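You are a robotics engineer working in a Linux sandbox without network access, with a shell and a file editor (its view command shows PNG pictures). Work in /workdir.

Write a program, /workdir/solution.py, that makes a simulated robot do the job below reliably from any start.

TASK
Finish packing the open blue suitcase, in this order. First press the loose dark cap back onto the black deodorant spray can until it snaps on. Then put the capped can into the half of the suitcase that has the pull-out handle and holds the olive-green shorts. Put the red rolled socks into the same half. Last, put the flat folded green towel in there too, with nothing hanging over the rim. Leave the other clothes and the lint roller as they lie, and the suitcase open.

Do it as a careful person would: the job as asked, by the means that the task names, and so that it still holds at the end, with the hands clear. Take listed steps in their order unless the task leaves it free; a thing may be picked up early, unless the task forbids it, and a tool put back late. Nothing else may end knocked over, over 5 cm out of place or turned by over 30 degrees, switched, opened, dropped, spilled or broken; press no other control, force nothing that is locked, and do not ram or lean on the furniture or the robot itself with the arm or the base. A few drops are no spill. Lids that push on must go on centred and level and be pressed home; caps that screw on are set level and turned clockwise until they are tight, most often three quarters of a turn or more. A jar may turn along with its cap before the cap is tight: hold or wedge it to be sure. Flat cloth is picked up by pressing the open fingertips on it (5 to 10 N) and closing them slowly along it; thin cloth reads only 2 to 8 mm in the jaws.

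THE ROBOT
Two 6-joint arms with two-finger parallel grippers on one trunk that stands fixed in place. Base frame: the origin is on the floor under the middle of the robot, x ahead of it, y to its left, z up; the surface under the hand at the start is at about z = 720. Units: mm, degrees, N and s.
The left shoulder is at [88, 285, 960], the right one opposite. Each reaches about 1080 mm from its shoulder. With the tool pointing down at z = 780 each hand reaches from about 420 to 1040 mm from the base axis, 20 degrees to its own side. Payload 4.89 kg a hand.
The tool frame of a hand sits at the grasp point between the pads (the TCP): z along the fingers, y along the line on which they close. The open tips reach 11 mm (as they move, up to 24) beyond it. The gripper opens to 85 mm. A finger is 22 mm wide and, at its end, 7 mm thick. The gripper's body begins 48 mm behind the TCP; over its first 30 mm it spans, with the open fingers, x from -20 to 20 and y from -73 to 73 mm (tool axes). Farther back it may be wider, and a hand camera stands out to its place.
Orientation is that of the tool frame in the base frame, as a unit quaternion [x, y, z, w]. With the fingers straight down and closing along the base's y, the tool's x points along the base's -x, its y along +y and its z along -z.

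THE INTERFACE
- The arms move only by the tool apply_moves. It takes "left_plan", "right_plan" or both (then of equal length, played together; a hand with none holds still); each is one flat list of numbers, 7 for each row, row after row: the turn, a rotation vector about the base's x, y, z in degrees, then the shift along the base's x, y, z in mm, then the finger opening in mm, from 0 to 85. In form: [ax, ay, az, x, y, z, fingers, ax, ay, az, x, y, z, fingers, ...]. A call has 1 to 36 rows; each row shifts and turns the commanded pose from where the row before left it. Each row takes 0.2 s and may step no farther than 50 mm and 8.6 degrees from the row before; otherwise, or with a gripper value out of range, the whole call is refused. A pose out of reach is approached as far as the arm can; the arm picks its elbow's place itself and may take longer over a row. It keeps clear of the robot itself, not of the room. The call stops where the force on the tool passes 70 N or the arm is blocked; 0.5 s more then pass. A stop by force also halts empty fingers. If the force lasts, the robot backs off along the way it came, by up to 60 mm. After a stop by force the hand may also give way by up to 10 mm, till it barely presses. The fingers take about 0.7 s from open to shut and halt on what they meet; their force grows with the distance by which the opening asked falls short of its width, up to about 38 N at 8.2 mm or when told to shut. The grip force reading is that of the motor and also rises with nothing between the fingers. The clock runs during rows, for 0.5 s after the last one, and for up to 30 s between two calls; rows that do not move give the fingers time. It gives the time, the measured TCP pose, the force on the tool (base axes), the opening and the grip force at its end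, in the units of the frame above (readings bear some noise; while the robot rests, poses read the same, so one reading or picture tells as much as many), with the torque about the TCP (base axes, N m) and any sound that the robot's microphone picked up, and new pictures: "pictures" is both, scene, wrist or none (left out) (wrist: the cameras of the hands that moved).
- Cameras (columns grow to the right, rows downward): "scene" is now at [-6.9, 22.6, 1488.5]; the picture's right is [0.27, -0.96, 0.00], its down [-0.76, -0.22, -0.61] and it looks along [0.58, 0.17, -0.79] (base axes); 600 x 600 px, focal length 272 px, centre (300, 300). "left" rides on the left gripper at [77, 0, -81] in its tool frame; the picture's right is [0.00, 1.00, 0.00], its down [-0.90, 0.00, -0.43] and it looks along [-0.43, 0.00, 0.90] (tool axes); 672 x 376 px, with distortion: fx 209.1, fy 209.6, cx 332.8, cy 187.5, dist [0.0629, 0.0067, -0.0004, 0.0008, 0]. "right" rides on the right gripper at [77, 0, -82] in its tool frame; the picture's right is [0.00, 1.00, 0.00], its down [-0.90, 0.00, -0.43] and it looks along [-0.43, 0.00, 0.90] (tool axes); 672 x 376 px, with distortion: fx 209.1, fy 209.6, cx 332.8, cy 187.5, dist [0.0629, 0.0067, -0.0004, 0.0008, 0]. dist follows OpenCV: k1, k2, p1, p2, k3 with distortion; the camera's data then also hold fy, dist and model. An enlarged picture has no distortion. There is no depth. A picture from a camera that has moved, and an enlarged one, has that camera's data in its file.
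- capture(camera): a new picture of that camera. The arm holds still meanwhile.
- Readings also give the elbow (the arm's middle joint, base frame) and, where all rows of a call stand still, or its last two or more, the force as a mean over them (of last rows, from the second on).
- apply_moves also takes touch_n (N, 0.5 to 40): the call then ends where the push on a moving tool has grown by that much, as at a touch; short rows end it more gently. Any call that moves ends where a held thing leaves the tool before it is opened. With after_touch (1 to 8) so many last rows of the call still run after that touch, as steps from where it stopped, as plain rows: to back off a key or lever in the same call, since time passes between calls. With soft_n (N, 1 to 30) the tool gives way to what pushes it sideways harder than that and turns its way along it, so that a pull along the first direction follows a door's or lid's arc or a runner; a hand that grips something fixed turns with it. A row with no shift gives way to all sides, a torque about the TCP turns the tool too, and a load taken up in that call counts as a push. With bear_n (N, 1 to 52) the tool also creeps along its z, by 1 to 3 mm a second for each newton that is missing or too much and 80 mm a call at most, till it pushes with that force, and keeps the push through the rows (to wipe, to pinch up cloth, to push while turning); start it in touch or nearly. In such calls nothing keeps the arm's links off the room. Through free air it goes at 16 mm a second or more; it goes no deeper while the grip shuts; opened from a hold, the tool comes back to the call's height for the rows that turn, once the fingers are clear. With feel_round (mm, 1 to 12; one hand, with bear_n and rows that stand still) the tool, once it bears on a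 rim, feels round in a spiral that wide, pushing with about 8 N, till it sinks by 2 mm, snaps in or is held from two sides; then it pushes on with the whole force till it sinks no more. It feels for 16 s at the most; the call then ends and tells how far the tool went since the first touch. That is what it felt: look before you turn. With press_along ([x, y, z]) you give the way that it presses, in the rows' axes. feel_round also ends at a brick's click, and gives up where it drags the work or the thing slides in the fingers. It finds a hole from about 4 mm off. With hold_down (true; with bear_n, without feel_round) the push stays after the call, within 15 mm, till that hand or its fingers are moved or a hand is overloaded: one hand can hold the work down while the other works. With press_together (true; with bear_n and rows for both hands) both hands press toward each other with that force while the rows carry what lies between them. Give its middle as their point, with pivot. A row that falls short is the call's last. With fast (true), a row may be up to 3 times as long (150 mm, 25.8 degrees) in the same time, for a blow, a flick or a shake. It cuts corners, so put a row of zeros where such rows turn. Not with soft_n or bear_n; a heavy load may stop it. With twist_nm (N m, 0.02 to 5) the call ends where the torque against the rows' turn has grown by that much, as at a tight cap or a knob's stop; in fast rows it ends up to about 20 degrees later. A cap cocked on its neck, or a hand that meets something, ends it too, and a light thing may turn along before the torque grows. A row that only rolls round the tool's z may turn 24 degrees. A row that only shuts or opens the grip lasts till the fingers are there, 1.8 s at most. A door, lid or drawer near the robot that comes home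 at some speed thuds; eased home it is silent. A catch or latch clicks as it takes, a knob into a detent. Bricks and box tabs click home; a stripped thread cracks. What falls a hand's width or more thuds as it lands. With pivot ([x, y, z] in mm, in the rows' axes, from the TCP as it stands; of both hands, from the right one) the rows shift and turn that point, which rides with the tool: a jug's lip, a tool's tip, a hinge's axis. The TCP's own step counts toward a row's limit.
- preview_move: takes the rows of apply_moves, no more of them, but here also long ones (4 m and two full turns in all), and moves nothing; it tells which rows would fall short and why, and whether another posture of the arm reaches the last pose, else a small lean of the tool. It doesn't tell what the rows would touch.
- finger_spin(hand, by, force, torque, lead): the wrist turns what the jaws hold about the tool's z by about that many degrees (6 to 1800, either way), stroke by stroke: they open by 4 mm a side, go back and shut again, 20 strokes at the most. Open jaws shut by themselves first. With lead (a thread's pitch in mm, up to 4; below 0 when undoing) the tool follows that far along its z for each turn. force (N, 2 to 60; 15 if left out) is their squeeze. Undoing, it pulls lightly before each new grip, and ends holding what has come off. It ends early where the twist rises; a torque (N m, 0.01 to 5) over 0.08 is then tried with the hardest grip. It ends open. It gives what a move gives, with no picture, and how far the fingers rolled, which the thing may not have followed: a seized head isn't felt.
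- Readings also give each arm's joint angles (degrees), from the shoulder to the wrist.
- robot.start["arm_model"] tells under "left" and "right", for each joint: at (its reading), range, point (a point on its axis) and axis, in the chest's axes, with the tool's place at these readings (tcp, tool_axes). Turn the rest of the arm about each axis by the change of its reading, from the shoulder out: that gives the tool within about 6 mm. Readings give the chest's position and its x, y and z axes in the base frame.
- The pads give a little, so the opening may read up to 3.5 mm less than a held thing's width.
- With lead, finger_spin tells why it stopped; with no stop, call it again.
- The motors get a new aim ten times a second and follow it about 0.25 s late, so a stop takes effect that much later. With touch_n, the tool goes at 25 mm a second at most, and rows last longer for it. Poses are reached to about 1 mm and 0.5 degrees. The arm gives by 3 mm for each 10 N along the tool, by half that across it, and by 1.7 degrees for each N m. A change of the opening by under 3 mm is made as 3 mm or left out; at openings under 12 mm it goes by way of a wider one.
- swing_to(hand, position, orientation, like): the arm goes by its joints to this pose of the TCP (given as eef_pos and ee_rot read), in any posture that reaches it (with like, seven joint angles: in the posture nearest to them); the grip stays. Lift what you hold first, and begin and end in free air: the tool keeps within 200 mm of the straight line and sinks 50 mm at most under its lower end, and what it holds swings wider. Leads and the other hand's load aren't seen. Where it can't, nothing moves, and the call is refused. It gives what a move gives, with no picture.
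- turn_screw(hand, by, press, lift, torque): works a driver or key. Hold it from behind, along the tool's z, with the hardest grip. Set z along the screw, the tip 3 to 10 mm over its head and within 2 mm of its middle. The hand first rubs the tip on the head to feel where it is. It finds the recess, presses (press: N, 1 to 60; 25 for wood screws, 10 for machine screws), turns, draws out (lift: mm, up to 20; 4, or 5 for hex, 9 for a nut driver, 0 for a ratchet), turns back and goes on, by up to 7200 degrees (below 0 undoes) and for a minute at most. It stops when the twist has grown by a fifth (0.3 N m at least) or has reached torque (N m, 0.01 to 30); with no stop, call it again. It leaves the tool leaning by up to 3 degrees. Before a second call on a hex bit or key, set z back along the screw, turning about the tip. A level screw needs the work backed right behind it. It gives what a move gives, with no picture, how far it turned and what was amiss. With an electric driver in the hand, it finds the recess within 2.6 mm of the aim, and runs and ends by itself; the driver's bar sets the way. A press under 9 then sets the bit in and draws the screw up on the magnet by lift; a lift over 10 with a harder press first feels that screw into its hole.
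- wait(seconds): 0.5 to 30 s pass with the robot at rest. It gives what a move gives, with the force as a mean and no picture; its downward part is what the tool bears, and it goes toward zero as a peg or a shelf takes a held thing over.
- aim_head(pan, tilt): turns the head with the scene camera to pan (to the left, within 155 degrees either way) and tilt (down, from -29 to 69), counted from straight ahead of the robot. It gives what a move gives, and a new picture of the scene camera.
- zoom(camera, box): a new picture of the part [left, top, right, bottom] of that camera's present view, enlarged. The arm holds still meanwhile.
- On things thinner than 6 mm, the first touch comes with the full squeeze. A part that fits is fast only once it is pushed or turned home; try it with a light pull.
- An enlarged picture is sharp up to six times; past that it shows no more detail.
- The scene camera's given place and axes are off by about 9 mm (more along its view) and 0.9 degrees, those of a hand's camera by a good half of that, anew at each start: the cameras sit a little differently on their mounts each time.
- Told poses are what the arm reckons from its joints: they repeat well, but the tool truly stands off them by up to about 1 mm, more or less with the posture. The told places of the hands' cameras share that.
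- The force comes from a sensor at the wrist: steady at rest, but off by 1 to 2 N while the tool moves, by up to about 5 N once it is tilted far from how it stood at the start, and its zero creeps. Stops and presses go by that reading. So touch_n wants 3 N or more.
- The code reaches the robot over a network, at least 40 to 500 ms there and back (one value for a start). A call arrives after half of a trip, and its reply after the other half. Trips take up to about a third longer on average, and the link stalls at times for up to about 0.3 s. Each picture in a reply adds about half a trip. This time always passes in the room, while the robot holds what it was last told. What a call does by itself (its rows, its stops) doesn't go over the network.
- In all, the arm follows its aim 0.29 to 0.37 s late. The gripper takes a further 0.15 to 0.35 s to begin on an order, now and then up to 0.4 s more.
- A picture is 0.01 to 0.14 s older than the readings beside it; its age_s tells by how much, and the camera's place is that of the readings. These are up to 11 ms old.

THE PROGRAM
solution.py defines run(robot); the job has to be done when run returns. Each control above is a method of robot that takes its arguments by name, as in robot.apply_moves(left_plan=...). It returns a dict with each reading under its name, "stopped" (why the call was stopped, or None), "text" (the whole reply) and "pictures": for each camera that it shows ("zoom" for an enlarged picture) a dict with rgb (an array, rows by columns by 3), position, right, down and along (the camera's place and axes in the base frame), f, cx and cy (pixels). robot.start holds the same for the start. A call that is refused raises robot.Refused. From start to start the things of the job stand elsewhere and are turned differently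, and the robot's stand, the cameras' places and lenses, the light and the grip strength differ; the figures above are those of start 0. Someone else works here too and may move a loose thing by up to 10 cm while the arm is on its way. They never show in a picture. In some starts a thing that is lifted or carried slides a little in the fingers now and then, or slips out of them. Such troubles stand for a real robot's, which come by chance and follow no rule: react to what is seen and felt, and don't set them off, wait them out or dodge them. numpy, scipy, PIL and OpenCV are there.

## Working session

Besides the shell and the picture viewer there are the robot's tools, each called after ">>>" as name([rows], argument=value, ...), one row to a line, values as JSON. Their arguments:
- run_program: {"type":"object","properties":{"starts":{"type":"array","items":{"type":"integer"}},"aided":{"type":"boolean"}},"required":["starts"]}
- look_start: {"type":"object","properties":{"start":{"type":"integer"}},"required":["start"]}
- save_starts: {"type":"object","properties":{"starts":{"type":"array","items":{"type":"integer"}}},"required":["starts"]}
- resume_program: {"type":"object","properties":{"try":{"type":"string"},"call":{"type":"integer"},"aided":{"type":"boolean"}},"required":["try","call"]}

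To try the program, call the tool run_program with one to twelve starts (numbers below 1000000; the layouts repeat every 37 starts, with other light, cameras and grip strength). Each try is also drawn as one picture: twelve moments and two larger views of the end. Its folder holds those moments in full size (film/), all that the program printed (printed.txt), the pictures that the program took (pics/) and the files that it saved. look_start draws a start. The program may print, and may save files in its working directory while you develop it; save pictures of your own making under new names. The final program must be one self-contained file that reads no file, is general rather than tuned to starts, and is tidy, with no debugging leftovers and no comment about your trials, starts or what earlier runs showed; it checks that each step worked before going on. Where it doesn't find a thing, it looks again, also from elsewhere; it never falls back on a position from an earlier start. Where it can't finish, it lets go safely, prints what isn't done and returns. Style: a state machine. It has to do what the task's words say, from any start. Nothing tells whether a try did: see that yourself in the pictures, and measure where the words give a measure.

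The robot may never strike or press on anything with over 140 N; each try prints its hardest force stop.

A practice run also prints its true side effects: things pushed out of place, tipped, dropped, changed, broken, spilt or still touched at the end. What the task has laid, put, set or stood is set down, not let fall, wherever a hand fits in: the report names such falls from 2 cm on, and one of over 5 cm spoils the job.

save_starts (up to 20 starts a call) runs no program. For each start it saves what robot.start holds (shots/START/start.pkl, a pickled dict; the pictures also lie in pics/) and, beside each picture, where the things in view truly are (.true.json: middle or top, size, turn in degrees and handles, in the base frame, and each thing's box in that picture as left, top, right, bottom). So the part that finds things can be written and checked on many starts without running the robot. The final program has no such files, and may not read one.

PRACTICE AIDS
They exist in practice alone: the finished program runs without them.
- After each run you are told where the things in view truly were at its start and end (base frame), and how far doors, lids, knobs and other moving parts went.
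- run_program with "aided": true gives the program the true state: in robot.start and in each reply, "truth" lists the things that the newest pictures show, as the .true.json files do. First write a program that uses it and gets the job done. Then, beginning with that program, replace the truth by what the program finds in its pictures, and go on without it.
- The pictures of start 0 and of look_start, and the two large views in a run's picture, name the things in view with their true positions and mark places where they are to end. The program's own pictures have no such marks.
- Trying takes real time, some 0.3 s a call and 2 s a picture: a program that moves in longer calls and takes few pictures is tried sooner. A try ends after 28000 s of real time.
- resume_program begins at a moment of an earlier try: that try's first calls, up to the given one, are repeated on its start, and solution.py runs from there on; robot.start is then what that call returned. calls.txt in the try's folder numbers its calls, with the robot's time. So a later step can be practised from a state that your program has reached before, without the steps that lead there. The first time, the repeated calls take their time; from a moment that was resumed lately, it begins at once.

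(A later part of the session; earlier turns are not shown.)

```bash
cd /workdir && cat src/d_picture.py src/e_eyes.py
```

```text
# ---------------------------------------------------------------- pictures

class Picture:
    """An undistorted picture together with the pose of its camera."""

    def __init__(self, data, error=np.zeros(6)):
        self.rgb = np.asarray(data["rgb"], np.float32)
        self.told = np.array(data["position"], float), np.array([data["right"], data["down"], data["along"]], float)
        self.focal = float(data["f"])
        self.middle = np.array([data["cx"], data["cy"]], float) - 0.5
        self._edges = {}
        self.correct(error)

    def correct(self, error):
        """Sets the camera's pose off the told one by a shift and a turn about its own axes."""
        position, frame = self.told
        self.position = position + error[:3] @ frame
        self.frame = Rotation.from_rotvec(error[3:], degrees=True).as_matrix().T @ frame

    def pixels(self, points):
        seen = (points - self.position) @ self.frame.T
        return self.middle + self.focal * seen[..., :2] / np.maximum(seen[..., 2:], 1.0)

    def scale(self, point):
        """Pixels for each mm at a place."""
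        return self.focal / max((point - self.position) @ self.frame[2], 50.0)

    def shows(self, points):
        pixels = self.pixels(points)
        return np.all((pixels >= 0.0) & (pixels <= np.array(self.rgb.shape[1::-1]) - 1.0), axis=-1)

    @staticmethod
    def sample(image, pixels):
        """The image's values at any array of pixels; zero beyond its border."""
        flat = pixels.reshape(-1, 2).astype(np.float32)
        grid = np.pad(flat, ((0, -len(flat) % 1024), (0, 0))).reshape(-1, 1024, 2)
        values = cv2.remap(image, grid, None, cv2.INTER_LINEAR)
        return values.reshape(-1, *image.shape[2:])[:len(flat)].reshape(*pixels.shape[:-1], *image.shape[2:])

    def tints(self, points):
        """How much redder and how much bluer than green the picture is at places, as logarithms."""
        logs = np.log(self.sample(cv2.GaussianBlur(self.rgb, (0, 0), 1.8), self.pixels(points)) + 4.0)
        return logs[..., 0] - logs[..., 1], logs[..., 2] - logs[..., 1]

    def edges(self, blur, crisp):
        """Edge directions as doubled-angle vectors: up to 1 long on any clear edge, or (crisp) growing with contrast."""
        key = (round(max(blur, 0.8), 1), crisp)
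        if key not in self._edges:
            smooth = cv2.GaussianBlur(np.sqrt(self.rgb + 6.0), (0, 0), key[0])
            du, dv = (cv2.Sobel(smooth, cv2.CV_32F, *order) for order in ((1, 0), (0, 1)))
            uu, vv, uv = (du * du).sum(axis=2), (dv * dv).sum(axis=2), (du * dv).sum(axis=2)
            power = uu + vv + 6.0 * np.percentile(uu + vv, 35) + (0.6 / key[0]) ** 2
            self._edges[key] = np.dstack([uu - vv, 2.0 * uv]) / (power ** (0.7 if crisp else 1.0))[..., None]
        return self._edges[key]

    def agreement(self, outline, blur, crisp=False):
        """How well outlines (points, their directions, their weights) lie on the picture's edges."""
        points, directions, weights = outline
        pixels = self.pixels(points)
        run = self.pixels(points + directions) - pixels
        du, dv = run[..., 0], run[..., 1]
        edge = self.sample(self.edges(blur, crisp), pixels)
        along = (edge[..., 0] * (dv * dv - du * du) - edge[..., 1] * 2.0 * du * dv) / (du * du + dv * dv + 1e-9)
        return (along * weights).sum(axis=-1) / weights.sum(axis=-1)


def grid(centre, reach, step):
    """Places on a level square grid round a centre."""
    steps = np.arange(-math.ceil(reach / step), math.ceil(reach / step) + 1) * step
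    return centre + np.stack(np.broadcast_arrays(steps[:, None], steps[None, :], 0.0), axis=-1)


@dataclass(frozen=True)
class Shape:
    """A turned solid: corners (height, radius) of its profile from foot to head, and how much each ring counts."""
    profile: tuple
    ring_weights: tuple
    side_weight: float

    @property
    def length(self):
        return self.profile[-1][0]

    @property
    def radius(self):
        return self.profile[0][1]

    def outline(self, centres, axis, eye, count=24):
        """The edges that an eye sees of the solid at each of these centres."""
        centres = np.asarray(centres, float)[..., None, :]
        corners = np.array([(0.0, 0.0), *self.profile, (self.length, 0.0)]) - (self.length / 2.0, 0.0)
        faces = np.diff(corners, axis=0)
        first = unit(np.cross(axis, (0.6, 0.48, 0.64)))
        angles = np.linspace(0.0, 2.0 * math.pi, count, endpoint=False)[:, None]
        spokes = np.cos(angles) * first + np.sin(angles) * np.cross(axis, first)
        parts = []
        for (height, radius), before, after, weight in zip(corners[1:], faces, faces[1:], self.ring_weights):
            if weight:
                points = centres + height * axis + radius * spokes
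                facing = [((eye - points) * (rise * spokes - widening * axis)).sum(axis=-1) > 0.0
                          for rise, widening in (before, after)]
                parts.append((points, np.cross(axis, spokes), weight * (facing[0] | facing[1])))
        toward = eye - centres - ((eye - centres) @ axis)[..., None] * axis
        distance = np.maximum(np.linalg.norm(toward, axis=-1, keepdims=True), 1e-3)
        near = np.minimum(RADIUS / distance, 1.0)
        heights = np.linspace(0.06, 0.94, count // 2)[:, None] * faces[1][0] + corners[1][0]
        for side in (-1.0, 1.0):
            spoke = (near * toward + side * np.sqrt(1.0 - near ** 2) * np.cross(axis, toward)) / distance
            slant = np.clip(2.0 * (distance - RADIUS) / np.linalg.norm(eye - centres, axis=-1, keepdims=True), 0.0, 1.0)
            parts.append((centres + heights * axis + RADIUS * spoke, axis, self.side_weight * slant[..., 0]))
        return (np.concatenate([points for points, _, _ in parts], axis=-2),
                np.concatenate([np.broadcast_to(way, points.shape[-2:]) for points, way, _ in parts]),
                np.concatenate([np.broadcast_to(weight, points.shape[:-1]) for points, _, weight in parts], axis=-1))


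BARE_CAN = Shape(((0.0, RADIUS), (BODY_HEIGHT, RADIUS), (137.0, COLLAR_RADIUS), (COLLAR_HEIGHT, COLLAR_RADIUS),
                  (COLLAR_HEIGHT, 13.0), (COLLAR_HEIGHT, 8.0), (BARE_HEIGHT, 8.0)), (0.7, 0.7, 0, 1, 0.7, 0, 1), 1.5)
CAN_TOP = Shape(BARE_CAN.profile, (0, 0, 0, 1, 0.7, 0, 1), 0.0)
CAPPED_CAN = Shape(((0.0, RADIUS), (BODY_HEIGHT - 1.0, RADIUS), (CAPPED_HEIGHT - 5.0, RADIUS - 1.0), (CAPPED_HEIGHT, 0.0)),
                   (0.8, 0.5, 1, 0), 1.5)
CAP = Shape(((0.0, RADIUS), (CAP_HEIGHT - 5.0, RADIUS - 1.0), (CAP_HEIGHT, 0.0)), (0.6, 1, 0), 0.4)
SOCKS = Shape(((0.0, SOCKS_RADIUS), (SOCKS_LENGTH, SOCKS_RADIUS)), (1, 1), 1.0)


def polish(picture, thing, reach):
    """Shifts a guess, and turns it if it lies, till its outline sits best on the picture's edges."""
    centre, axis, scale = thing.centre, thing.axis, picture.scale(thing.centre)
    for step in (reach / 3.0, reach / 9.0, reach / 27.0):
        axes = [axis] if thing.upright else [turned(UP, turn * step) @ axis for turn in (-4, -2, 0, 2, 4)]
        places = grid(centre, 3.0 * step, step).reshape(-1, 3)
        scores = np.array([picture.agreement(thing.shape.outline(places, way, picture.position, 48),
                                             scale * max(0.6 * step, 0.5), True) for way in axes])
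        way, place = np.unravel_index(scores.argmax(), scores.shape)
        centre, axis = places[place], axes[way]
    return Thing(centre, axis, thing.shape)


def fit(picture, thing, blur=0.8, crisp=False):
    """How well a thing's outline lies on the picture's edges, up to 1."""
    outline = thing.shape.outline(thing.centre, thing.axis, picture.position, 48)
    return float(picture.agreement(outline, blur * picture.scale(thing.centre), crisp))


def matches(picture, half, shape, centre, reach, lying=False, count=5):
    """The best matches of a shape that stands or lies on the floor within reach of a place."""
    step = 5.0 if lying else 3.0
    axes = [heading(angle) for angle in range(0, 360, 12)] if lying else [UP]
    places = grid(centre, reach, step)
    places[..., 2] = half.floor(places) + (RADIUS if lying else shape.length / 2.0)
    inside = picture.shows(places) & (np.linalg.norm((places - centre)[..., :2], axis=-1) <= reach + step)
    if not inside.any():
        return []
    scores = np.full((len(axes), *inside.shape), -1.0)
    for layer, axis in zip(scores, axes):
        layer[inside] = np.concatenate([
            picture.agreement(shape.outline(part, axis, picture.position, 16), 0.5 * step * picture.scale(centre))
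            for part in np.array_split(places[inside], 1 + inside.sum() // 4000)])
    tops = np.argwhere((scores == ndimage.maximum_filter(scores, size=(3, 7, 7))) & inside)
    tops = tops[np.argsort(-scores[tuple(tops.T)])[:count]]
    found = [polish(picture, Thing(places[row, column], axes[way], shape), 1.3 * step) for way, row, column in tops]
    return sorted(found, key=lambda thing: -fit(picture, thing))


def fit_suitcase(picture, half, reach, turn):
    """Moves a half within reach, and turns it within turn, till both halves' rims sit best; gives (score, half)."""
    def agreement(places, yaw, blur, crisp):
        model = Half(np.zeros(3), yaw, half.hinge)
        points, directions = np.concatenate([model.rim(), model.rim(WALL), model.other().rim()], axis=1)
        outline = places + points, directions, np.repeat([1.0, 0.8, 0.4], len(points) // 3)
        return picture.agreement(outline, blur * picture.scale(half.point(0.0, 0.0)), crisp)

    step = min(reach / 16.0, 12.0)
    while step > 0.6:
        places = grid(half.centre, reach, step).reshape(-1, 1, 3)
        yaws = half.yaw + grid(np.zeros(3), turn, step / 4.0)[0, :, 1]
        scores = np.array([agreement(places, yaw, 0.5 * step, step < 6.0) for yaw in yaws])
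        yaw, place = np.unravel_index(scores.argmax(), scores.shape)
        half = replace(half, centre=places[place, 0], yaw=float(yaws[yaw]))
        reach, turn, step = 1.6 * step, 0.3 * step, 0.3 * step
    return float(agreement(half.centre, half.yaw, 1.5, False)), half


COLOURS = {
    "red": lambda red, blue: (red > 0.35) & (blue > -0.4) & (red - blue > 0.3),
    "green": lambda red, blue: (red + blue < -0.26) & (red < 0.0) & (blue < 0.0),
    "olive": lambda red, blue: (np.abs(red) < 0.13) & (blue < -0.11),
    "blue": lambda red, blue: (red < -0.2) & (blue > 0.35),
}
PATCH_STEP = 2.0


def patch(picture, colour, centre, reach):
    """The places, level with centre and within reach of it, that the largest patch of a colour covers."""
    places = grid(centre, reach, PATCH_STEP)
    mask = ndimage.binary_closing(COLOURS[colour](*picture.tints(places)) & picture.shows(places))
    labels, count = ndimage.label(ndimage.binary_opening(mask, iterations=3))
    return places[labels == 1 + np.bincount(labels.ravel(), minlength=2)[1:].argmax()]


def area(places):
    return len(places) * PATCH_STEP ** 2


# ---------------------------------------------------------------- the cameras

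class Camera:
    """A camera that takes enlarged pictures of places, corrected for how it truly sits."""

    def __init__(self, link, name):
        self.link, self.name = link, name
        self.plain = Picture(link.readings["pictures"][name])
        self.error = np.zeros(6)

    def _zoom(self, place, reach):
        size = np.array(self.plain.rgb.shape[1::-1])
        half = max(self.plain.scale(place) * reach, size[1] / 12.0)
        middle = np.clip(self.plain.pixels(place), 10.0, size - 10.0)
        box = np.concatenate([np.maximum(middle - half, 0), np.minimum(middle + half, size)])
        reply = self.link.call("zoom", camera=self.name, box=[int(round(v)) for v in box])
        return Picture(reply["pictures"]["zoom"], self.error)


class HeadCamera(Camera):
    def picture(self, place, reach):
        """A picture of all within reach of a place; the head turns to it if need be."""
        way = place - self.plain.position
        if not self.plain.shows(grid(place, reach, reach)).all() and unit(way) @ self.plain.frame[2] < 0.97:
            tilt = math.degrees(math.atan2(-way[2], math.hypot(way[0], way[1])))
            self.plain = Picture(self.link.call("aim_head", pan=azimuth(way), tilt=min(tilt, 68.0))["pictures"]["scene"])
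        return self._zoom(place, reach)

    def learn(self, seen, true):
        """Shifts the camera's pose so that what was seen at one place would be seen at its true one."""
        self.error[:3] += self.plain.frame @ at_height(true - seen, 0.0)


class HandCamera(Camera):
    def __init__(self, link, arm):
        super().__init__(link, arm.name)
        self.arm = arm
        self.mount = (self.plain.position - arm.place) @ arm.axes, self.plain.frame @ arm.axes

    def picture(self, place, reach):
        self.plain.position = self.arm.place + self.arm.axes @ self.mount[0]
        self.plain.frame = self.mount[1] @ self.arm.axes.T
        return self._zoom(place, reach)

    def pose_over(self, place, height, side, back=0.0, aside=0.0):
        """The tool's pose that puts the camera so high over a place, and so far back and aside from it."""
        axes = tool_axes(side)
        return place + height * UP + axes @ (np.array([back, aside, 0.0]) - self.mount[0]), axes

    def calibrate(self, half, can):
        """Finds how the camera truly sits from five looks at the bare can's top; gives the can's place."""
        def poses(side):
            top = at_height(can, TABLE_Z + COLLAR_HEIGHT)
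            return [self.pose_over(top, height, side + turn, back, aside) for height, turn, back, aside in (
                (230, -90, 0, 0), (165, 0, 120, 0), (165, 0, 40, 100), (165, 0, 40, -100), (160, 90, 0, 0))]

        side = max(range(0, 360, 15), key=lambda side: min(self.link.use(self.arm).ease(*pose) for pose in poses(side)))
        looks = []
        for index in range(5):
            self.arm.travel(*poses(side)[index], height=TABLE_Z + 205.0)
            picture = self.picture(at_height(can, TABLE_Z + COLLAR_HEIGHT), 55.0 if looks else 90.0)
            seen = best(picture, matches(picture, half, CAN_TOP, can, 30.0 if looks else 70.0), 0.45)
            if not seen:
                raise Failed("the can's top was not seen where the can had stood")
            can = can if looks else seen.centre
            looks.append((picture, picture.pixels(at_height(seen.centre, TABLE_Z + COLLAR_HEIGHT))))

        def misfit(guess):
            top, misses = at_height(guess[6:], TABLE_Z + COLLAR_HEIGHT), []
            for picture, pixel in looks:
                picture.correct(guess[:6])
                misses.append((picture.pixels(top) - pixel) / picture.scale(top))
            return np.concatenate([*misses, 0.4 * guess[:6] / (4.0, 4.0, 6.0, 0.5, 0.5, 0.5)])

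        solution = optimize.least_squares(misfit, np.concatenate([np.zeros(6), can[:2]]))
        if np.abs(solution.fun[:10]).max() > 2.0:
            raise Failed("the looks at the can's top do not agree")
        self.error = solution.x[:6]
        return at_height(solution.x[6:], can[2])


def best(picture, things, least):
    """The thing whose outline fits best, if it fits at least so well."""
    score, thing = max(((fit(picture, thing), thing) for thing in things), key=lambda pair: pair[0], default=(0.0, None))
    return thing if score >= least else None


class Eyes:
    """Finds the suitcase and the loose things, and remembers where they were last seen."""

    TABLE_VIEWS = [np.array([520.0, y, TABLE_Z + 50.0]) for y in (50.0, 550.0, -450.0)]
    SWEEP = [np.array([x, y, TABLE_Z + 30.0]) for x in (330.0, 590.0, 850.0) for y in np.arange(-680.0, 800.0, 240.0)]

    def __init__(self, link):
        self.link = link
        self.head = HeadCamera(link, "scene")
        self.hands = {arm: HandCamera(link, arm) for arm in link.arms}
        self.half = None
        self.seen = {}

    # What one picture shows.

    def _can(self, picture, place, reach):
        for lying in (False, True):
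            shapes = (CAPPED_CAN,) if lying and self.link.snapped else (BARE_CAN, CAPPED_CAN)
            found = [thing for shape in shapes for thing in matches(picture, self.half, shape, place, reach, lying)]
            can = best(picture, found, 0.5)
            if can:
                return can
        return None

    def _cap(self, picture, place, reach):
        def on_can(cap):
            sight = cap.centre + np.linspace(0.0, 0.6, 40)[:, None, None] * (picture.position - cap.centre)
            return np.linalg.norm(sight - self.seen["can"].spine(), axis=-1).min() < RADIUS + 12.0

        for lying in (False, True):
            found = matches(picture, self.half, CAP, place, reach, lying, count=8)
            cap = best(picture, [thing for thing in found if not on_can(thing)], 0.5)
            if cap:
                return cap
        return None

    def _socks(self, picture, place, reach):
        places = patch(picture, "red", at_height(place, self.half.floor(place) + SOCKS_RADIUS), reach + 50.0)
        if not 0.3 < area(places) / (2.0 * SOCKS_RADIUS * SOCKS_LENGTH) < 2.0:
            return None
        long_way = np.linalg.eigh(np.cov(places[:, :2].T))[1][:, 1]
        return Thing(places.mean(axis=0), heading(azimuth(long_way)), SOCKS)

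    def _towel(self, picture, place, reach):
        places = patch(picture, "green", at_height(place, TABLE_Z + TOWEL_THICKNESS), reach + 200.0)
        if area(places) < 0.15 * np.prod(TOWEL_SIZE):
            return None
        centre, size, angle = cv2.minAreaRect(places[:, :2].astype(np.float32))
        return Thing(at_height(centre, places[0, 2]), heading(angle + 90.0 * (size[1] > size[0])), places)

    def spot(self, name, camera, place, reach):
        """Takes a picture and gives the thing that it shows within reach of a place, or None."""
        picture = camera.picture(place, reach + {"towel": 150.0, "can": 50.0}.get(name, 25.0))
        return getattr(self, f"_{name}")(picture, place, reach)

    # Looking round.

    def over(self, place, height=330.0, sides=range(0, 360, 15), back=30.0):
        """Brings a hand's camera over a place, the left one where it reaches; gives that camera."""
        options = []
        for arm, camera in self.hands.items():
            for side in sides:
                for extra in (0.0, 120.0, 260.0):
                    pose = camera.pose_over(at_height(place, TABLE_Z), height, side, back + extra)
                    turn = abs(arm.roll(*pose) - arm.roll(arm.place, arm.axes))
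                    merit = 5.0 * min(arm.ease(*pose), 15.0) + 40.0 * arm.side - 0.4 * extra - 0.05 * turn
                    options.append((merit, camera, pose))
        _, camera, pose = max(options, key=lambda option: option[0])
        arm = self.link.use(camera.arm)
        arm.opening = arm.opening if arm.holding else OPEN
        arm.travel(*pose)
        return camera

    def _looks(self, name):
        """Cameras, places and reaches to try in turn for a thing, nearest to where it was last seen first."""
        last = self.seen.get(name) or (self.seen["can"] if name == "cap" else None)
        near = last.centre if last else self.half.point(0.0, -self.half.hinge * 300.0)
        if last:
            yield self.over(near, 430.0 if name == "towel" else 330.0), near, 140.0
        for place in sorted(self.TABLE_VIEWS, key=lambda place: apart(place, near)):
            self.link.park()
            yield self.head, place, 380.0
        for place in sorted(self.SWEEP, key=lambda place: apart(place, near)):
            yield self.over(place, 370.0, back=90.0), place, 180.0

    def find(self, name):
        """Searches for a thing till a hand's camera has seen it from straight above."""
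        for camera, place, reach in self._looks(name):
            thing = self.spot(name, camera, place, reach)
            for _ in range(3):
                if thing is None:
                    break
                if camera is not self.head and apart(thing.centre, place) < 35.0:
                    self.seen[name] = thing
                    return thing
                place = thing.centre
                camera = self.over(place, 430.0 if name == "towel" else 330.0)
                thing = self.spot(name, camera, place, 70.0)
        raise Failed(f"the {name} was not found")

    def check(self, name, reach=60.0):
        """Looks at a thing again from where the working hand is; gives how far it is from where it was seen."""
        old, camera = self.seen[name], self.hands[self.link.arm]
        if name in ("can", "cap"):
            picture = camera.picture(old.centre, reach + 0.3 * old.shape.length)
            found = matches(picture, self.half, old.shape, old.centre, reach) if old.upright else [polish(picture, old, 9.0)]
            new = best(picture, found, 0.35)
        else:
            new = self.spot(name, camera, old.centre, reach)
        if new is None:
            raise Failed(f"the {name} is no longer where it was seen")
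        self.seen[name] = new
        return apart(old.centre, new.centre)

    def find_suitcase(self):
        """Finds the half that holds the shorts, roughly, with the head's camera."""
        self.link.park()
        for place in self.TABLE_VIEWS:
            picture = self.head.picture(place, 600.0)
            for turn in (12.0, 90.0):
                score, half = fit_suitcase(picture, Half(at_height(place, 0.0), 0.0), 360.0, turn)
                shorts, half = max(((area(self._shorts(picture, part)), part) for part in (half, half.other())),
                                   key=lambda pair: pair[0])
                if score > 0.4 and shorts > 8000.0:
                    self.half = half
                    return
        raise Failed("the suitcase with the shorts was not found")

    @staticmethod
    def _shorts(picture, half):
        places = patch(picture, "olive", half.point(0.0, 0.0, SHORTS_Z), HALF_SIZE[1] / 2.0 + 50.0)
        return places[half.outside(places) < -WALL]

    def overview(self):
        """Looks into the half from above and measures its rim anew; gives the picture."""
        half, free = self.half, -self.half.hinge
        camera = self.over(half.point(0.0, 0.0), 480.0, [half.yaw + 90.0 * free], 150.0)
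        picture = camera.picture(half.point(0.0, 20.0 * free), 420.0)
        score, half = fit_suitcase(picture, half, 40.0, 3.0)
        if score < 0.35:
            raise Failed("the suitcase's rim was not seen where it had been")
        self.half = half
        return picture

    def survey(self):
        """Finds the suitcase and the can, and learns how the cameras sit."""
        self.find_suitcase()
        rough = self.half
        can = self.find("can")
        if can.upright and can.shape is BARE_CAN:
            can.centre = self.hands[self.link.arm].calibrate(self.half, can.centre)
        shorts = self._shorts(self.overview(), self.half)
        if not len(shorts):
            raise Failed("the shorts were not seen in the suitcase")
        self.half.shorts = tuple(np.percentile(self.half.local(shorts), (2.0, 98.0), axis=0))
        self.head.learn(rough.centre, self.half.centre)

    def free_places(self, near):
        """Places on the bare table with room round them, the nearest first."""
        self.link.park()
        places = grid(at_height(self.TABLE_VIEWS[0] + (50.0, 200.0, 0.0), TABLE_Z), 400.0, 4.0)
        picture = self.head.picture(places.mean(axis=(0, 1)), 450.0)
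        bare = ndimage.binary_closing(COLOURS["blue"](*picture.tints(places)), iterations=3)
        room = 4.0 * ndimage.distance_transform_edt(bare & (self.half.beside(places) > 10.0))
        return sorted(places[::8, ::8][room[::8, ::8] > 48.0], key=lambda place: apart(place, near))
```

```bash
cd /workdir && cat src/f_plan.py src/g_job.py
```

```text
# ---------------------------------------------------------------- planning a grasp

@dataclass(frozen=True)
class Grip:
    """How the fingers hold a round thing."""
    opening: float              # before and after
    slant: float = 0.0          # the tool's tilt when the thing stands upright
    rise: float = 0.0           # of the TCP along the thing's axis, from its middle
    short: float = 0.0          # how far the TCP stays short of that axis

    def poses(self, thing):
        """The tool's poses that hold a thing so, each with its roll round the thing's axis."""
        if abs(thing.axis[2]) > 0.9:
            options = [(side, 0.0) for side in range(0, 360, 10 if self.slant else 5)]
        else:
            options = [(azimuth(thing.axis) + flip, roll) for flip in (0.0, 180.0) for roll in (0, 15, -15, 30, -30)]
        for side, roll in options:
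            lean = math.degrees(math.atan2(thing.axis @ heading(side), thing.axis[2]))
            tilt = (self.slant - lean + 180.0) % 360.0 - 180.0
            if abs(tilt) <= 70.0:
                axes = turned(thing.axis, roll) @ tool_axes(side, tilt)
                yield thing.centre + self.rise * thing.axis - self.short * axes[:, 2], axes, roll


@dataclass
class Move:
    """A plan to take a thing from where it is to a goal."""
    arm: Arm
    grip: Grip
    grasp: tuple                # the tool's poses
    release: tuple
    goal: Thing
    margin: float               # the least room that the hand has, in mm


def approach(place, axes, distance=60.0):
    """The place from which the hand closes in on a pose."""
    return place - distance * axes[:, 2] + 0.6 * distance * UP


class Planner:
    """Chooses the arm, the grip and the poses that leave the hand most room."""

    AMPLE = 10.0

    def __init__(self, arms, half, posts):
        self.arms, self.half, self.posts = arms, half, posts

    def pose(self, arm, grip, thing):
        """The best pose for a grip on a thing, as (merit, margin, pose)."""
        options = [(-1e3, -1e3, None)]
        for place, axes, roll in grip.poses(thing):
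            above = at_height(approach(place, axes), max(TRAVEL_Z, place[2] + 60.0))
            ease = min(arm.ease(place, axes), arm.ease(above, axes))
            if ease > 0.0:
                margin = self.half.clearance(arm.shape(place, axes, grip.opening), self.posts)
                merit = min(margin, ease / 2.0, self.AMPLE) + 0.002 * min(margin, ease / 2.0) - 0.1 * abs(roll)
                options.append((merit, margin, (place, axes)))
        return max(options, key=lambda option: option[0])

    def move(self, thing, grips, goals):
        """The best way to take a thing to one of the goals; earlier grips and goals, and the left arm, are preferred."""
        top, chosen = -100.0, None
        for arm in self.arms:
            for rank, grip in enumerate(grips):
                cost = 0.5 * rank + 5.0 * (1.0 - arm.side)
                merit, margin, grasp = self.pose(arm, grip, thing)
                for goal in goals:
                    detour = 0.04 * apart(goal.centre, goals[0].centre)
                    if min(merit, self.AMPLE - detour) - cost <= top:
                        break
                    goal_merit, goal_margin, release = self.pose(arm, grip, goal)
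                    if min(merit, goal_merit - detour) - cost > top:
                        top = min(merit, goal_merit - detour) - cost
                        chosen = Move(arm, grip, grasp, release, goal, min(margin, goal_margin))
        if chosen is None:
            raise Failed("no hand can reach it")
        return chosen

    def beds(self, shape, along, across):
        """Free places for a thing to lie across the half, the nearest to the wished one first."""
        half, beds = self.half, []
        for place in grid(half.point(along, across, LINING_Z + shape.radius), 300.0, 15.0).reshape(-1, 3):
            bed = Thing(place, heading(half.yaw + 90.0), shape)
            balls = bed.spine() + 15.0 * UP, np.full(5, shape.radius)
            if half.holds(balls[0], shape.radius + 15.0) and half.clearance(balls, self.posts) > 3.0:
                beds.append(bed)
        beds.sort(key=lambda bed: apart(bed.centre, half.point(along, across)))
        return [replace(bed, axis=way * bed.axis) for bed in beds[:90] for way in (1.0, -1.0)]


# ---------------------------------------------------------------- the job

class State(Enum):
    SURVEY = auto()
    SIZE_UP = auto()
    STAND_CAN = auto()
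    TURN_CAP = auto()
    TAKE_CAP = auto()
    SEAT_CAP = auto()
    PRESS_CAP = auto()
    PACK_CAN = auto()
    PACK_SOCKS = auto()
    TAKE_TOWEL = auto()
    LAY_TOWEL = auto()
    INSPECT = auto()
    DONE = auto()


# The steps of the job: what each is to do, the state from which it starts over, and the states that belong to it.
STEPS = (
    ("look over the table", State.SURVEY, ()),
    ("cap the can and pack it", State.SIZE_UP,
     (State.STAND_CAN, State.TURN_CAP, State.TAKE_CAP, State.SEAT_CAP, State.PRESS_CAP, State.PACK_CAN)),
    ("pack the socks", State.PACK_SOCKS, ()),
    ("pack the towel", State.TAKE_TOWEL, (State.LAY_TOWEL, State.INSPECT)),
)
MOST_VISITS = 8

CAN_BED, SOCKS_BED, TOWEL_BED = (175.0, -15.0), (180.0, 125.0), 30.0    # along and across the half
CAP_GRIP = Grip(62.0, rise=8.5)


class Job:
    def __init__(self, robot):
        self.link = Link(robot)
        self.eyes = Eyes(self.link)
        self.refused = robot.Refused
        self.move = None

    def run(self):
        state, visits = State.SURVEY, Counter()
        while state is not State.DONE:
            step = next(index for index, (_, first, rest) in enumerate(STEPS) if state in (first, *rest))
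            visits[state] += 1
            if visits[state] > MOST_VISITS:
                print("Not done:", "; ".join(name for name, _, _ in STEPS[step:]))
                break
            try:
                state = getattr(self, state.name.lower())()
            except (Failed, self.refused) as trouble:
                print(f"{state.name}: {trouble}")
                self.safely(self.free_hand)
                state = STEPS[step][1]
        self.safely(self.link.park)

    def safely(self, action):
        try:
            action()
        except (Failed, self.refused) as trouble:
            print(trouble)

    def free_hand(self):
        """Sets down what the working hand still holds, opens it and lifts it clear."""
        arm = self.link.arm
        if arm.holding:
            self.safely(lambda: self.put(*self.move.grasp))
        if arm.width < OPEN - 20.0:
            arm.let_go(min(arm.width + 15.0, OPEN))
        arm.go(at_height(arm.place, max(arm.place[2], TRAVEL_Z)), step=25.0)

    # Taking things and putting them down.

    def planner(self, *obstacles):
        posts = [post for name in obstacles if name in self.eyes.seen for post in self.eyes.seen[name].posts()]
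        return Planner(self.link.arms, self.eyes.half, posts)

    def pick(self, name, plan):
        """Closes in on a thing, looking again on the way, grips it and lifts it."""
        for _ in range(4):
            thing = self.eyes.seen[name]
            self.move = plan(thing)
            place, axes = self.move.grasp
            arm, near = self.link.use(self.move.arm), approach(place, axes)
            arm.opening = self.move.grip.opening
            arm.travel(at_height(near, max(near[2] + 80.0, TRAVEL_Z - 25.0)), axes)
            if self.eyes.check(name, 110.0) > 6.0:
                continue
            if arm.feel_to(near, 4.0):
                raise Failed(f"the hand met something on its way to the {name}")
            if self.eyes.check(name) < 6.0:
                break
        else:
            raise Failed(f"the {name} does not stay in one place")
        place = place + at_height(self.eyes.seen[name].centre - thing.centre, 0.0)
        if arm.feel_to(place, 4.0) and np.linalg.norm(arm.place - place) > 10.0:
            raise Failed(f"the hand met something beside the {name}")
        width = 2.0 * thing.shape.radius
        arm.fingers(width - (6.0 if thing.shape is CAP else 15.0))
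        if not width - 5.0 < arm.width < width + 6.0:
            raise Failed(f"the fingers did not close round the {name}")
        arm.holding = (name, width - (4.5 if thing.shape is CAP else 12.0))
        self.move.grasp = (arm.place, axes)
        arm.go(at_height(arm.place, max(TRAVEL_Z, RIM_Z + 62.0 + thing.shape.length / 2.0)), step=25.0)

    def put(self, place, axes):
        """Carries the held thing to a pose, lowers it till it rests, lets go and backs off."""
        arm = self.link.arm
        arm.go(arm.place, axes)
        arm.travel(place + 70.0 * UP, axes, step=30.0)
        if not arm.feel_to(place - 30.0 * UP, 4.5):
            raise Failed("nothing was felt to set it down on")
        arm.let_go(min(self.move.grip.opening, arm.width + 20.0))
        near = approach(arm.place, axes)
        arm.follow([(near, None), (at_height(near, max(near[2], TRAVEL_Z)), None)], 25.0)

    def transfer(self, name, grips, goals, obstacles):
        """Takes a thing to one of the goals and gives it as it is seen there."""
        self.pick(name, lambda thing: self.planner(*obstacles).move(thing, grips, goals))
        self.eyes.seen[name] = replace(self.move.goal, centre=self.link.arm.place)
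        self.put(*self.move.release)
        self.eyes.seen[name] = self.move.goal
        return self.eyes.find(name)

    # The states; each gives the next one.

    def survey(self):
        self.eyes.survey()
        return State.SIZE_UP

    def size_up(self):
        can = self.eyes.find("can")
        if can.shape is CAPPED_CAN and self.link.snapped:
            return State.PACK_CAN
        if not can.upright:
            return State.STAND_CAN
        if can.shape is CAPPED_CAN:
            return State.PRESS_CAP
        self.link.heard.clear()
        return State.TAKE_CAP if self.eyes.find("cap").upright else State.TURN_CAP

    def stand_can(self):
        raise Failed("todo")

    def turn_cap(self):
        raise Failed("todo")

    def take_cap(self):
        self.pick("cap", lambda cap: self.planner("can").move(cap, [CAP_GRIP], [cap]))
        return State.SEAT_CAP

    def seat_cap(self):
        arm, axes = self.move.arm, self.move.grasp[1]
        can = self.eyes.find("can")
        if not (can.upright and can.shape is BARE_CAN):
            raise Failed("the can no longer stands ready")
        seat = at_height(can.centre, self.move.grasp[0][2] - self.eyes.half.floor(self.eyes.seen["cap"].centre)
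                         + can.centre[2] - BARE_HEIGHT / 2.0 + BODY_HEIGHT)
        self.link.use(arm).travel(seat + 70.0 * UP, axes)
        arm.settle(seat + 65.0 * UP, axes)
        touched = arm.feel_to(seat - 10.0 * UP, 3.5, 4.0)
        if not self.link.snapped and not (touched and arm.place[2] - seat[2] < 11.0):
            arm.go(seat + 80.0 * UP, step=15.0)
            raise Failed("the cap did not come down on its seat")
        arm.let_go(CAP_GRIP.opening + 8.0)
        arm.go(seat + 75.0 * UP, step=25.0)
        self.eyes.seen["can"] = Thing(can.centre + (CAPPED_HEIGHT - BARE_HEIGHT) / 2.0 * UP, UP, CAPPED_CAN)
        self.eyes.seen["cap"] = Thing(seat, UP, CAP)
        return State.PRESS_CAP

    def press_cap(self):
        can = self.eyes.find("can")
        if not (can.upright and can.shape is CAPPED_CAN):
            raise Failed("the cap does not sit on the can")
        arm = self.link.arm
        top = can.centre + (CAPPED_HEIGHT / 2.0 + tip_reach(0.0)) * UP
        arm.opening = 0.0
        arm.travel(top + 30.0 * UP, arm.axes)
        arm.fingers(0.0)
        if not arm.feel_to(top - 8.0 * UP, 3.5, 4.0):
            raise Failed("the cap's top was not felt")
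        for force in (10.0, 20.0, 30.0, 41.0, 52.0):
            if not self.link.snapped:
                arm.bear(force, 7)
        arm.go(top + 45.0 * UP, step=15.0)
        if not self.link.snapped:
            raise Failed("the cap did not snap on")
        return State.SIZE_UP

    def pack_can(self):
        can = self.eyes.seen["can"]
        if can.upright:
            grips = [Grip(OPEN, 65.0), Grip(OPEN, 55.0), Grip(OPEN, 45.0)]
        else:
            grips = [Grip(opening, 90.0 * way, 0.0, short) for opening, short in ((75.0, 2.0), (62.0, 10.0))
                     for way in (1.0, -1.0)]
        can = self.transfer("can", grips, self.planner().beds(CAPPED_CAN, *CAN_BED), ())
        if not (self.link.snapped and can.shape is CAPPED_CAN and self.eyes.half.holds(can.spine())):
            raise Failed("the can does not lie capped in the suitcase")
        return State.PACK_SOCKS

    def pack_socks(self):
        self.eyes.find("socks")
        grips = [Grip(80.0, slant) for slant in (90.0, 75.0, 105.0)]
        socks = self.transfer("socks", grips, self.planner("can").beds(SOCKS, *SOCKS_BED), ("can",))
        if not self.eyes.half.holds(socks.spine()):
            raise Failed("the socks do not lie in the suitcase")
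        return State.TAKE_TOWEL

    def take_towel(self):
        self.eyes.find("towel")
        arm = self.link.arm
        for _ in range(4):
            towel = self.eyes.seen["towel"]
            outward = towel.axis * np.sign(towel.axis[1]) * arm.side
            place = towel.centre + (TOWEL_SIZE[0] / 2.0 - 18.0) * outward
            axes = turned(np.cross(outward, UP), -9.0) @ tool_axes(azimuth(outward) + 90.0 * arm.side)
            arm.opening = 56.0
            arm.travel(place + 110.0 * UP, axes)
            if self.eyes.check("towel") < 8.0:
                break
        else:
            raise Failed("the towel does not stay in one place")
        arm.go(place + 45.0 * UP, axes)
        arm.feel_to(place, 4.0, 3.0)
        arm.bear(9.0, 4, list(range(52, -1, -4)) + [0] * 4)
        self.link.call("wait", seconds=0.8)
        if arm.width < 6.3:
            raise Failed("the fingers did not pinch both of the towel's layers")
        arm.holding = ("towel", 1.5)
        self.move = Move(arm, Grip(45.0), (arm.place, axes), None, towel, 0.0)
        arm.follow([(at_height(place - 25.0 * outward, 850.0), None), (at_height(towel.centre, 1150.0), tool_axes(180.0))], 25.0)
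        return State.LAY_TOWEL

    def lay_towel(self):
        arm, half, x = self.link.arm, self.eyes.half, TOWEL_BED
        far = turned(heading(200.0), 25.0) @ tool_axes(180.0)
        arm.follow([(half.point(x, 400.0, 1180.0), None), (half.point(x, -115.0, 1160.0), far)], 35.0)
        arm.follow([(half.point(x, -125.0, 1062.0), None), (half.point(x, -80.0, 1000.0), None),
                    (half.point(x, 20.0, 888.0), tool_axes(180.0)), (half.point(x, 122.0, 785.0), None)], 15.0)
        arm.let_go(45.0)
        arm.go(at_height(arm.place, TRAVEL_Z))
        return State.INSPECT

    def inspect(self):
        picture = self.eyes.overview()
        half = self.eyes.half
        towel = patch(picture, "green", half.point(0.0, 0.0), 400.0)
        if area(towel) < 10000.0 or not half.holds(towel, -3.0):
            raise Failed("the towel does not lie wholly within the rim")
        return State.DONE


def run(robot):
    Job(robot).run()
```

```bash
cd /workdir && cat dev/logwrap.py dev/env.py dev/data.py dev/log.py dev/mont.py && cat tmp/t17.py tmp/t18.py && ls runs | head -100
```

```text
import json as _json, traceback as _tb, time as _time
_SHORT = {'deodorant can': 'can', 'lid': 'cap', 'clean rolled socks': 'socks', 'folded towel': 'towel'}
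class _Logged:
    def __init__(s, robot):
        s.r = robot; s.start = robot.start; s.Refused = robot.Refused; s.n = 0; s.f = open('log.jsonl', 'w'); s.known = {}; s.t = 0; s.put('start', {}, robot.start)
    def put(s, name, kw, r):
        d = {k: v for k, v in r.items() if k not in ('pictures', 'text', 'arm_model')}
        d.update(n=s.n, call=name, kw={k: (v if not k.endswith('plan') else len(v) // 7) for k, v in kw.items()}, pics=list(r.get('pictures') or {}),
                 heard=[l for l in r['text'].splitlines() if l.startswith('heard')], state=STATE[0], notes=NOTES[:])
        del NOTES[:]; s.t = r.get('t', s.t)
        for t in r.get('truth') or []: s.known[_SHORT.get(t['name'], t['name'])] = t
        s.f.write(_json.dumps(d, default=lambda o: np.asarray(o).tolist()) + '\n'); s.f.flush()
    def __getattr__(s, name):
        def f(**kw):
            r = getattr(s.r, name)(**kw); s.n += 1; s.put(name, kw, r); return r
        return f
STATE = ['']; NOTES = []
_run = run
def run(robot):
    L = _Logged(robot)
    for name in dir(Job):
        fn = getattr(Job, name)
        if name.upper() in State.__members__:
            def wrap(fn=fn, name=name):
                def g(self):
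                    STATE[0] = name
                    try: return fn(self)
                    except Exception as e:
                        NOTES.append(f'! {type(e).__name__} {e}'); print('call', L.n, 't', L.t, end=' '); raise
                return g
            setattr(Job, name, wrap())
    def desc(name, t):
        if t is None: return 'None'
        k = L.known.get(name); sh = {id(BARE_CAN): 'bare', id(CAPPED_CAN): 'capped', id(CAP): 'cap', id(CAN_TOP): 'top'}.get(id(t.shape), '')
        return f"{sh} {t.centre.round(1).tolist()} {'up' if t.upright else round(azimuth(t.axis))}" + (f" err {(t.centre - k['centre']).round(1).tolist()}" if k else '')
    _best = best
    def best_(picture, things, least):
        sc = sorted((fit(picture, t) for t in things), reverse=True); NOTES.append('best ' + ' '.join(f'{v:.2f}' for v in sc[:2])); return _best(picture, things, least)
    globals()['best'] = best_
    _spot = Eyes.spot
    def spot(self, name, camera, place, reach):
        t = _spot(self, name, camera, place, reach); NOTES.append(f'spot {name} {camera.name} {desc(name, t)}'); return t
    Eyes.spot = spot
    _check = Eyes.check
    def check(self, name, *a):
        d = _check(self, name, *a); NOTES.append(f'check {name} {d:.1f} {desc(name, self.seen[name])}')
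        if d > 20: print('moved', name, round(d), 'call', L.n)
        return d
    Eyes.check = check
    _cal = HandCamera.calibrate
    def cal(self, half, can):
        c = _cal(self, half, can); NOTES.append(f"calib {self.error.round(2).tolist()} {desc('can', Thing(c, UP))}"); return c
    HandCamera.calibrate = cal
    t0 = _time.process_time()
    try: _run(L)
    finally:
        L.n += 1; L.put('end', {}, {'text': ''}); print('end', STATE[0], 't', L.t, 'calls', L.n, 'cpu', round(_time.process_time() - t0))
import sys; sys.path.insert(0,'/workdir/dev')
from data import shots,runs,loadpic
from mont import mont
import os,glob,json,time
for _n in sorted(glob.glob('/workdir/src/[a-f]_*.py')): exec(compile(open(_n).read(),_n,'exec'))
def P(s): return Picture(loadpic(s['file']))
def draw(pic,outline,col=(0,255,0),im=None,gamma=0.7):
    im=(255*(pic.rgb[:,:,::-1]/255)**gamma).astype(np.uint8).copy() if im is None else im
    for p,w in zip(pic.pixels(outline[0]).reshape(-1,2),outline[2].ravel()):
        if w>0 and abs(p).max()<5000: cv2.circle(im,(int(round(p[0]*4)),int(round(p[1]*4))),4,col,-1,cv2.LINE_AA,2)
    return im
import log as _log
def calib(run):
    for d in _log.load(run):
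        for n in d.get('notes',[]):
            if n.startswith('calib'): return np.array(json.loads(n[6:n.index(']')+1]))
    return np.zeros(6)
def half_of(s): return Half(at_height(np.array(s['truth']['suitcase']['centre'])+[1.5,-11.5,0],0),0.,-1,(np.array([-255,-86.]),np.array([-100,170.])))
def PC(s):
    pic=P(s)
    if s['cam']=='left': pic.correct(calib(s['run']))
    return pic
def aim(pic,z=750):
    h,w=pic.rgb.shape[:2]; d=np.append((np.array([w/2,h/2])-pic.middle)/pic.focal,1)@pic.frame
    return pic.position+d*(z-pic.position[2])/d[2]
def crop(pic,t,half=110,size=220,outline=True):
    im=draw(pic,t.shape.outline(t.centre,t.axis,pic.position,16)) if outline else draw(pic,(np.zeros((1,3)),0,np.zeros(1)))
    u,v=pic.pixels(t.centre).astype(int); r=int(half*pic.scale(t.centre)); im=np.pad(im,((r,r),(r,r),(0,0)))
    return cv2.resize(im[v:v+2*r,u:u+2*r],(size,size),interpolation=cv2.INTER_AREA if 2*r>size else cv2.INTER_CUBIC)
import json,glob,os,sys,cv2,numpy as np
sys.path.insert(0,'/workdir/dev')
from pic import load as loadpic
from log import load as loadlog, find
SHORT={'deodorant can':'can','lid':'cap','clean rolled socks':'socks','folded towel':'towel'}
def shots(run):
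    run=find(run)
    files=[f for f in sorted(glob.glob(f'/workdir/runs/{run}/pics/*.png'),key=lambda f:int(os.path.basename(f).split('_')[0])) if not os.path.basename(f).startswith('000')]
    out=[];known={};i=0;read={}
    for d in loadlog(run):
        for t in d.get('truth') or []: known[SHORT.get(t['name'],t['name'])]=t
        if 't' in d: read=d
        if d["call"] in ("start","end"): continue
        for p in d['pics']:
            if i>=len(files): break
            f=files[i];i+=1
            assert f.endswith(p+'.png'),(f,p,d['n'])
            out.append(dict(n=d['n'],state=d['state'],cam=d['kw'].get('camera',p),zoom=p=='zoom',file=f,truth=dict(known),read=read,run=run))
    return out
def runs(*pats): return [os.path.basename(r) for p in pats for r in sorted(glob.glob('/workdir/runs/'+p))]
if __name__=='__main__':
    for k,s in enumerate(shots(sys.argv[1])): print(k,s['n'],s['state'],s['cam'],'Z' if s['zoom'] else '',end=' | ')
import sys,json,glob
def find(run):
    return run if '_' in run else sorted(glob.glob(f'/workdir/runs/*_start{run}'))[-1].split('/')[-1]
def load(run): return [json.loads(l) for l in open(f'/workdir/runs/{find(run)}/log.jsonl')]
SHORT={'deodorant can':'can','lid':'cap','clean rolled socks':'socks','folded towel':'towel'}
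def show(run,a=0,b=999,names=('can','cap'),moves=True):
    for d in load(run):
        if not a<=d['n']<=b: continue
        if d.get('notes'): print('     >',' ; '.join(d['notes']))
        if not moves or d['call']=='end': continue
        kw=d['kw']; h='right' if 'right_plan' in kw or kw.get('camera')=='right' else 'left'
        T=' '.join(f"{SHORT[t['name']]}{[int(v) for v in t['centre']]}t{t.get('tilt','')}".replace(' ','') for t in d.get('truth') or [] if SHORT.get(t['name']) in names)
        if d['call'] in('zoom','capture'): print(d['n'],d['call'],kw['camera'],*d['heard'],T); continue
        print(d['n'],d['t'],d['state'],*(['R'] if h=='right' else []),*([] if d['call']=='apply_moves' else [d['call']]),' '.join(f'{k[:5]}={v}' for k,v in kw.items() if 'plan' not in k),str(d.get(h+'_eef_pos')).replace(' ',''),'Fz',d.get(h+'_contact_force')[2],'w',d.get(h+'_gripper_width'),(d.get('stopped') or '')[:25],*d['heard'],T)
if __name__=='__main__':
    a=sys.argv; show(a[1],int(a[2]),int(a[3]),a[4].split(',') if len(a)>4 else ('can','cap'),not(len(a)>4 and a[4]=='notes'))
import sys,cv2,numpy as np
def mont(files,out,cols=2,w=672,label=True):
    ims=[]
    for f in files:
        im=cv2.imread(f) if isinstance(f,str) else f
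        im=cv2.resize(im,(w,int(im.shape[0]*w/im.shape[1])),interpolation=cv2.INTER_AREA if im.shape[1]>w else cv2.INTER_CUBIC)
        if label and isinstance(f,str): cv2.putText(im,f.split('/')[-1],(4,14),0,0.45,(0,255,255),1)
        ims.append(im)
    rows=[]
    for k in range(0,len(ims),cols):
        r=ims[k:k+cols]; hh=max(i.shape[0] for i in r)
        r=[np.pad(i,((0,hh-i.shape[0]),(0,0),(0,0))) for i in r]
        r=np.hstack(r); rows.append(np.pad(r,((0,0),(0,cols*w-r.shape[1]),(0,0))))
    cv2.imwrite(out,np.vstack(rows))
if __name__=='__main__':
    mont(sys.argv[3:],'/workdir/tmp/m.png',int(sys.argv[1]),int(sys.argv[2]))
exec(open('/workdir/dev/env.py').read())
import pickle
rows=[]
for r in runs('016_*','015_*'):
    S=shots(r); L=[s for s in S if s['zoom'] and s['truth']['can']['tilt']>60 and s['state'] in('size_up','pack_can')]
    if len(L)>14: L=L[:24:2]+L[24::6]
    L+=[s for s in S if s['zoom'] and s['state']=='pack_socks' and s['cam']=='scene'][:1]
    for s in L:
        pic=PC(s); c=np.array(s['truth']['can']['centre'])
        for t in matches(pic,half_of(s),CAPPED_CAN,aim(pic),330 if s['cam']=='scene' else 150,True,6):
            if fit(pic,t)>0.42: rows.append((s,t.centre,t.axis,fit(pic,t),apart(t.centre,c)))
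pickle.dump(rows,open('/workdir/tmp/lying.pkl','wb')); print(len(rows))
exec(open('/workdir/dev/env.py').read())
import pickle
rows=pickle.load(open('/workdir/tmp/lying.pkl','rb')); ims=[]
F=sorted([r for r in rows if r[4]>60],key=lambda r:-r[3])[:16]; T=[];seen=set()
for r in sorted(rows,key=lambda r:-r[3]):
    if r[4]<25 and r[0]['file'] not in seen: seen.add(r[0]['file']); T.append(r)
T=T[::-1][:16]
for s,c,a,f,d in F+T:
    im=crop(PC(s),Thing(c,a,CAPPED_CAN),size=195); cv2.putText(im,f'{f:.2f} {d:.0f}',(2,14),0,.5,(0,255,255)); ims.append(im)
mont(ims,'/workdir/tmp/m.png',8,195)
003_start0
004_start0
005_start0
006_start0
007_start0
008_start0
009_start0
009_start12
009_start13
009_start28
009_start36
010_start0
010_start1
010_start12
010_start13
010_start2
010_start3
011_start1
012_start1
012_start12
012_start13
012_start2
012_start28
012_start3
012_start36
012_start4
012_start5
012_start6
013_start1
014_start13
014_start3
014_start36
014_start6
015_start1
015_start2
016_start100
016_start101
016_start102
016_start103
016_start104
016_start105
016_start106
016_start107
016_start108
016_start13
```

```bash
cd /workdir && python3 tmp/t18.py && ls runs/016_start104 runs/016_start104/film && cat runs/016_start104/printed.txt
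```

```text
runs/016_start104:
calls.txt
film
film.png
log.jsonl
pics
printed.txt
solution.py

runs/016_start104/film:
00_0s.png
01_18s.png
02_33s.png
03_52s.png
04_74s.png
05_92s.png
06_112s.png
07_136s.png
08_163s.png
09_202s.png
10_224s.png
11_262s.png
call 57 t 115.6 PACK_CAN: the can slipped out of the fingers
call 70 t 148.5 PACK_CAN: the hand met something beside the can
call 79 t 167.8 PACK_CAN: the hand met something beside the can
call 88 t 187.2 PACK_CAN: the hand met something beside the can
call 97 t 211.3 PACK_CAN: the hand met something beside the can
call 106 t 233.7 PACK_CAN: the hand met something beside the can
call 115 t 253.4 PACK_CAN: the hand met something beside the can
Not done: cap the can and pack it; pack the socks; pack the towel
end pack_can t 261.8 calls 119 cpu 18
```

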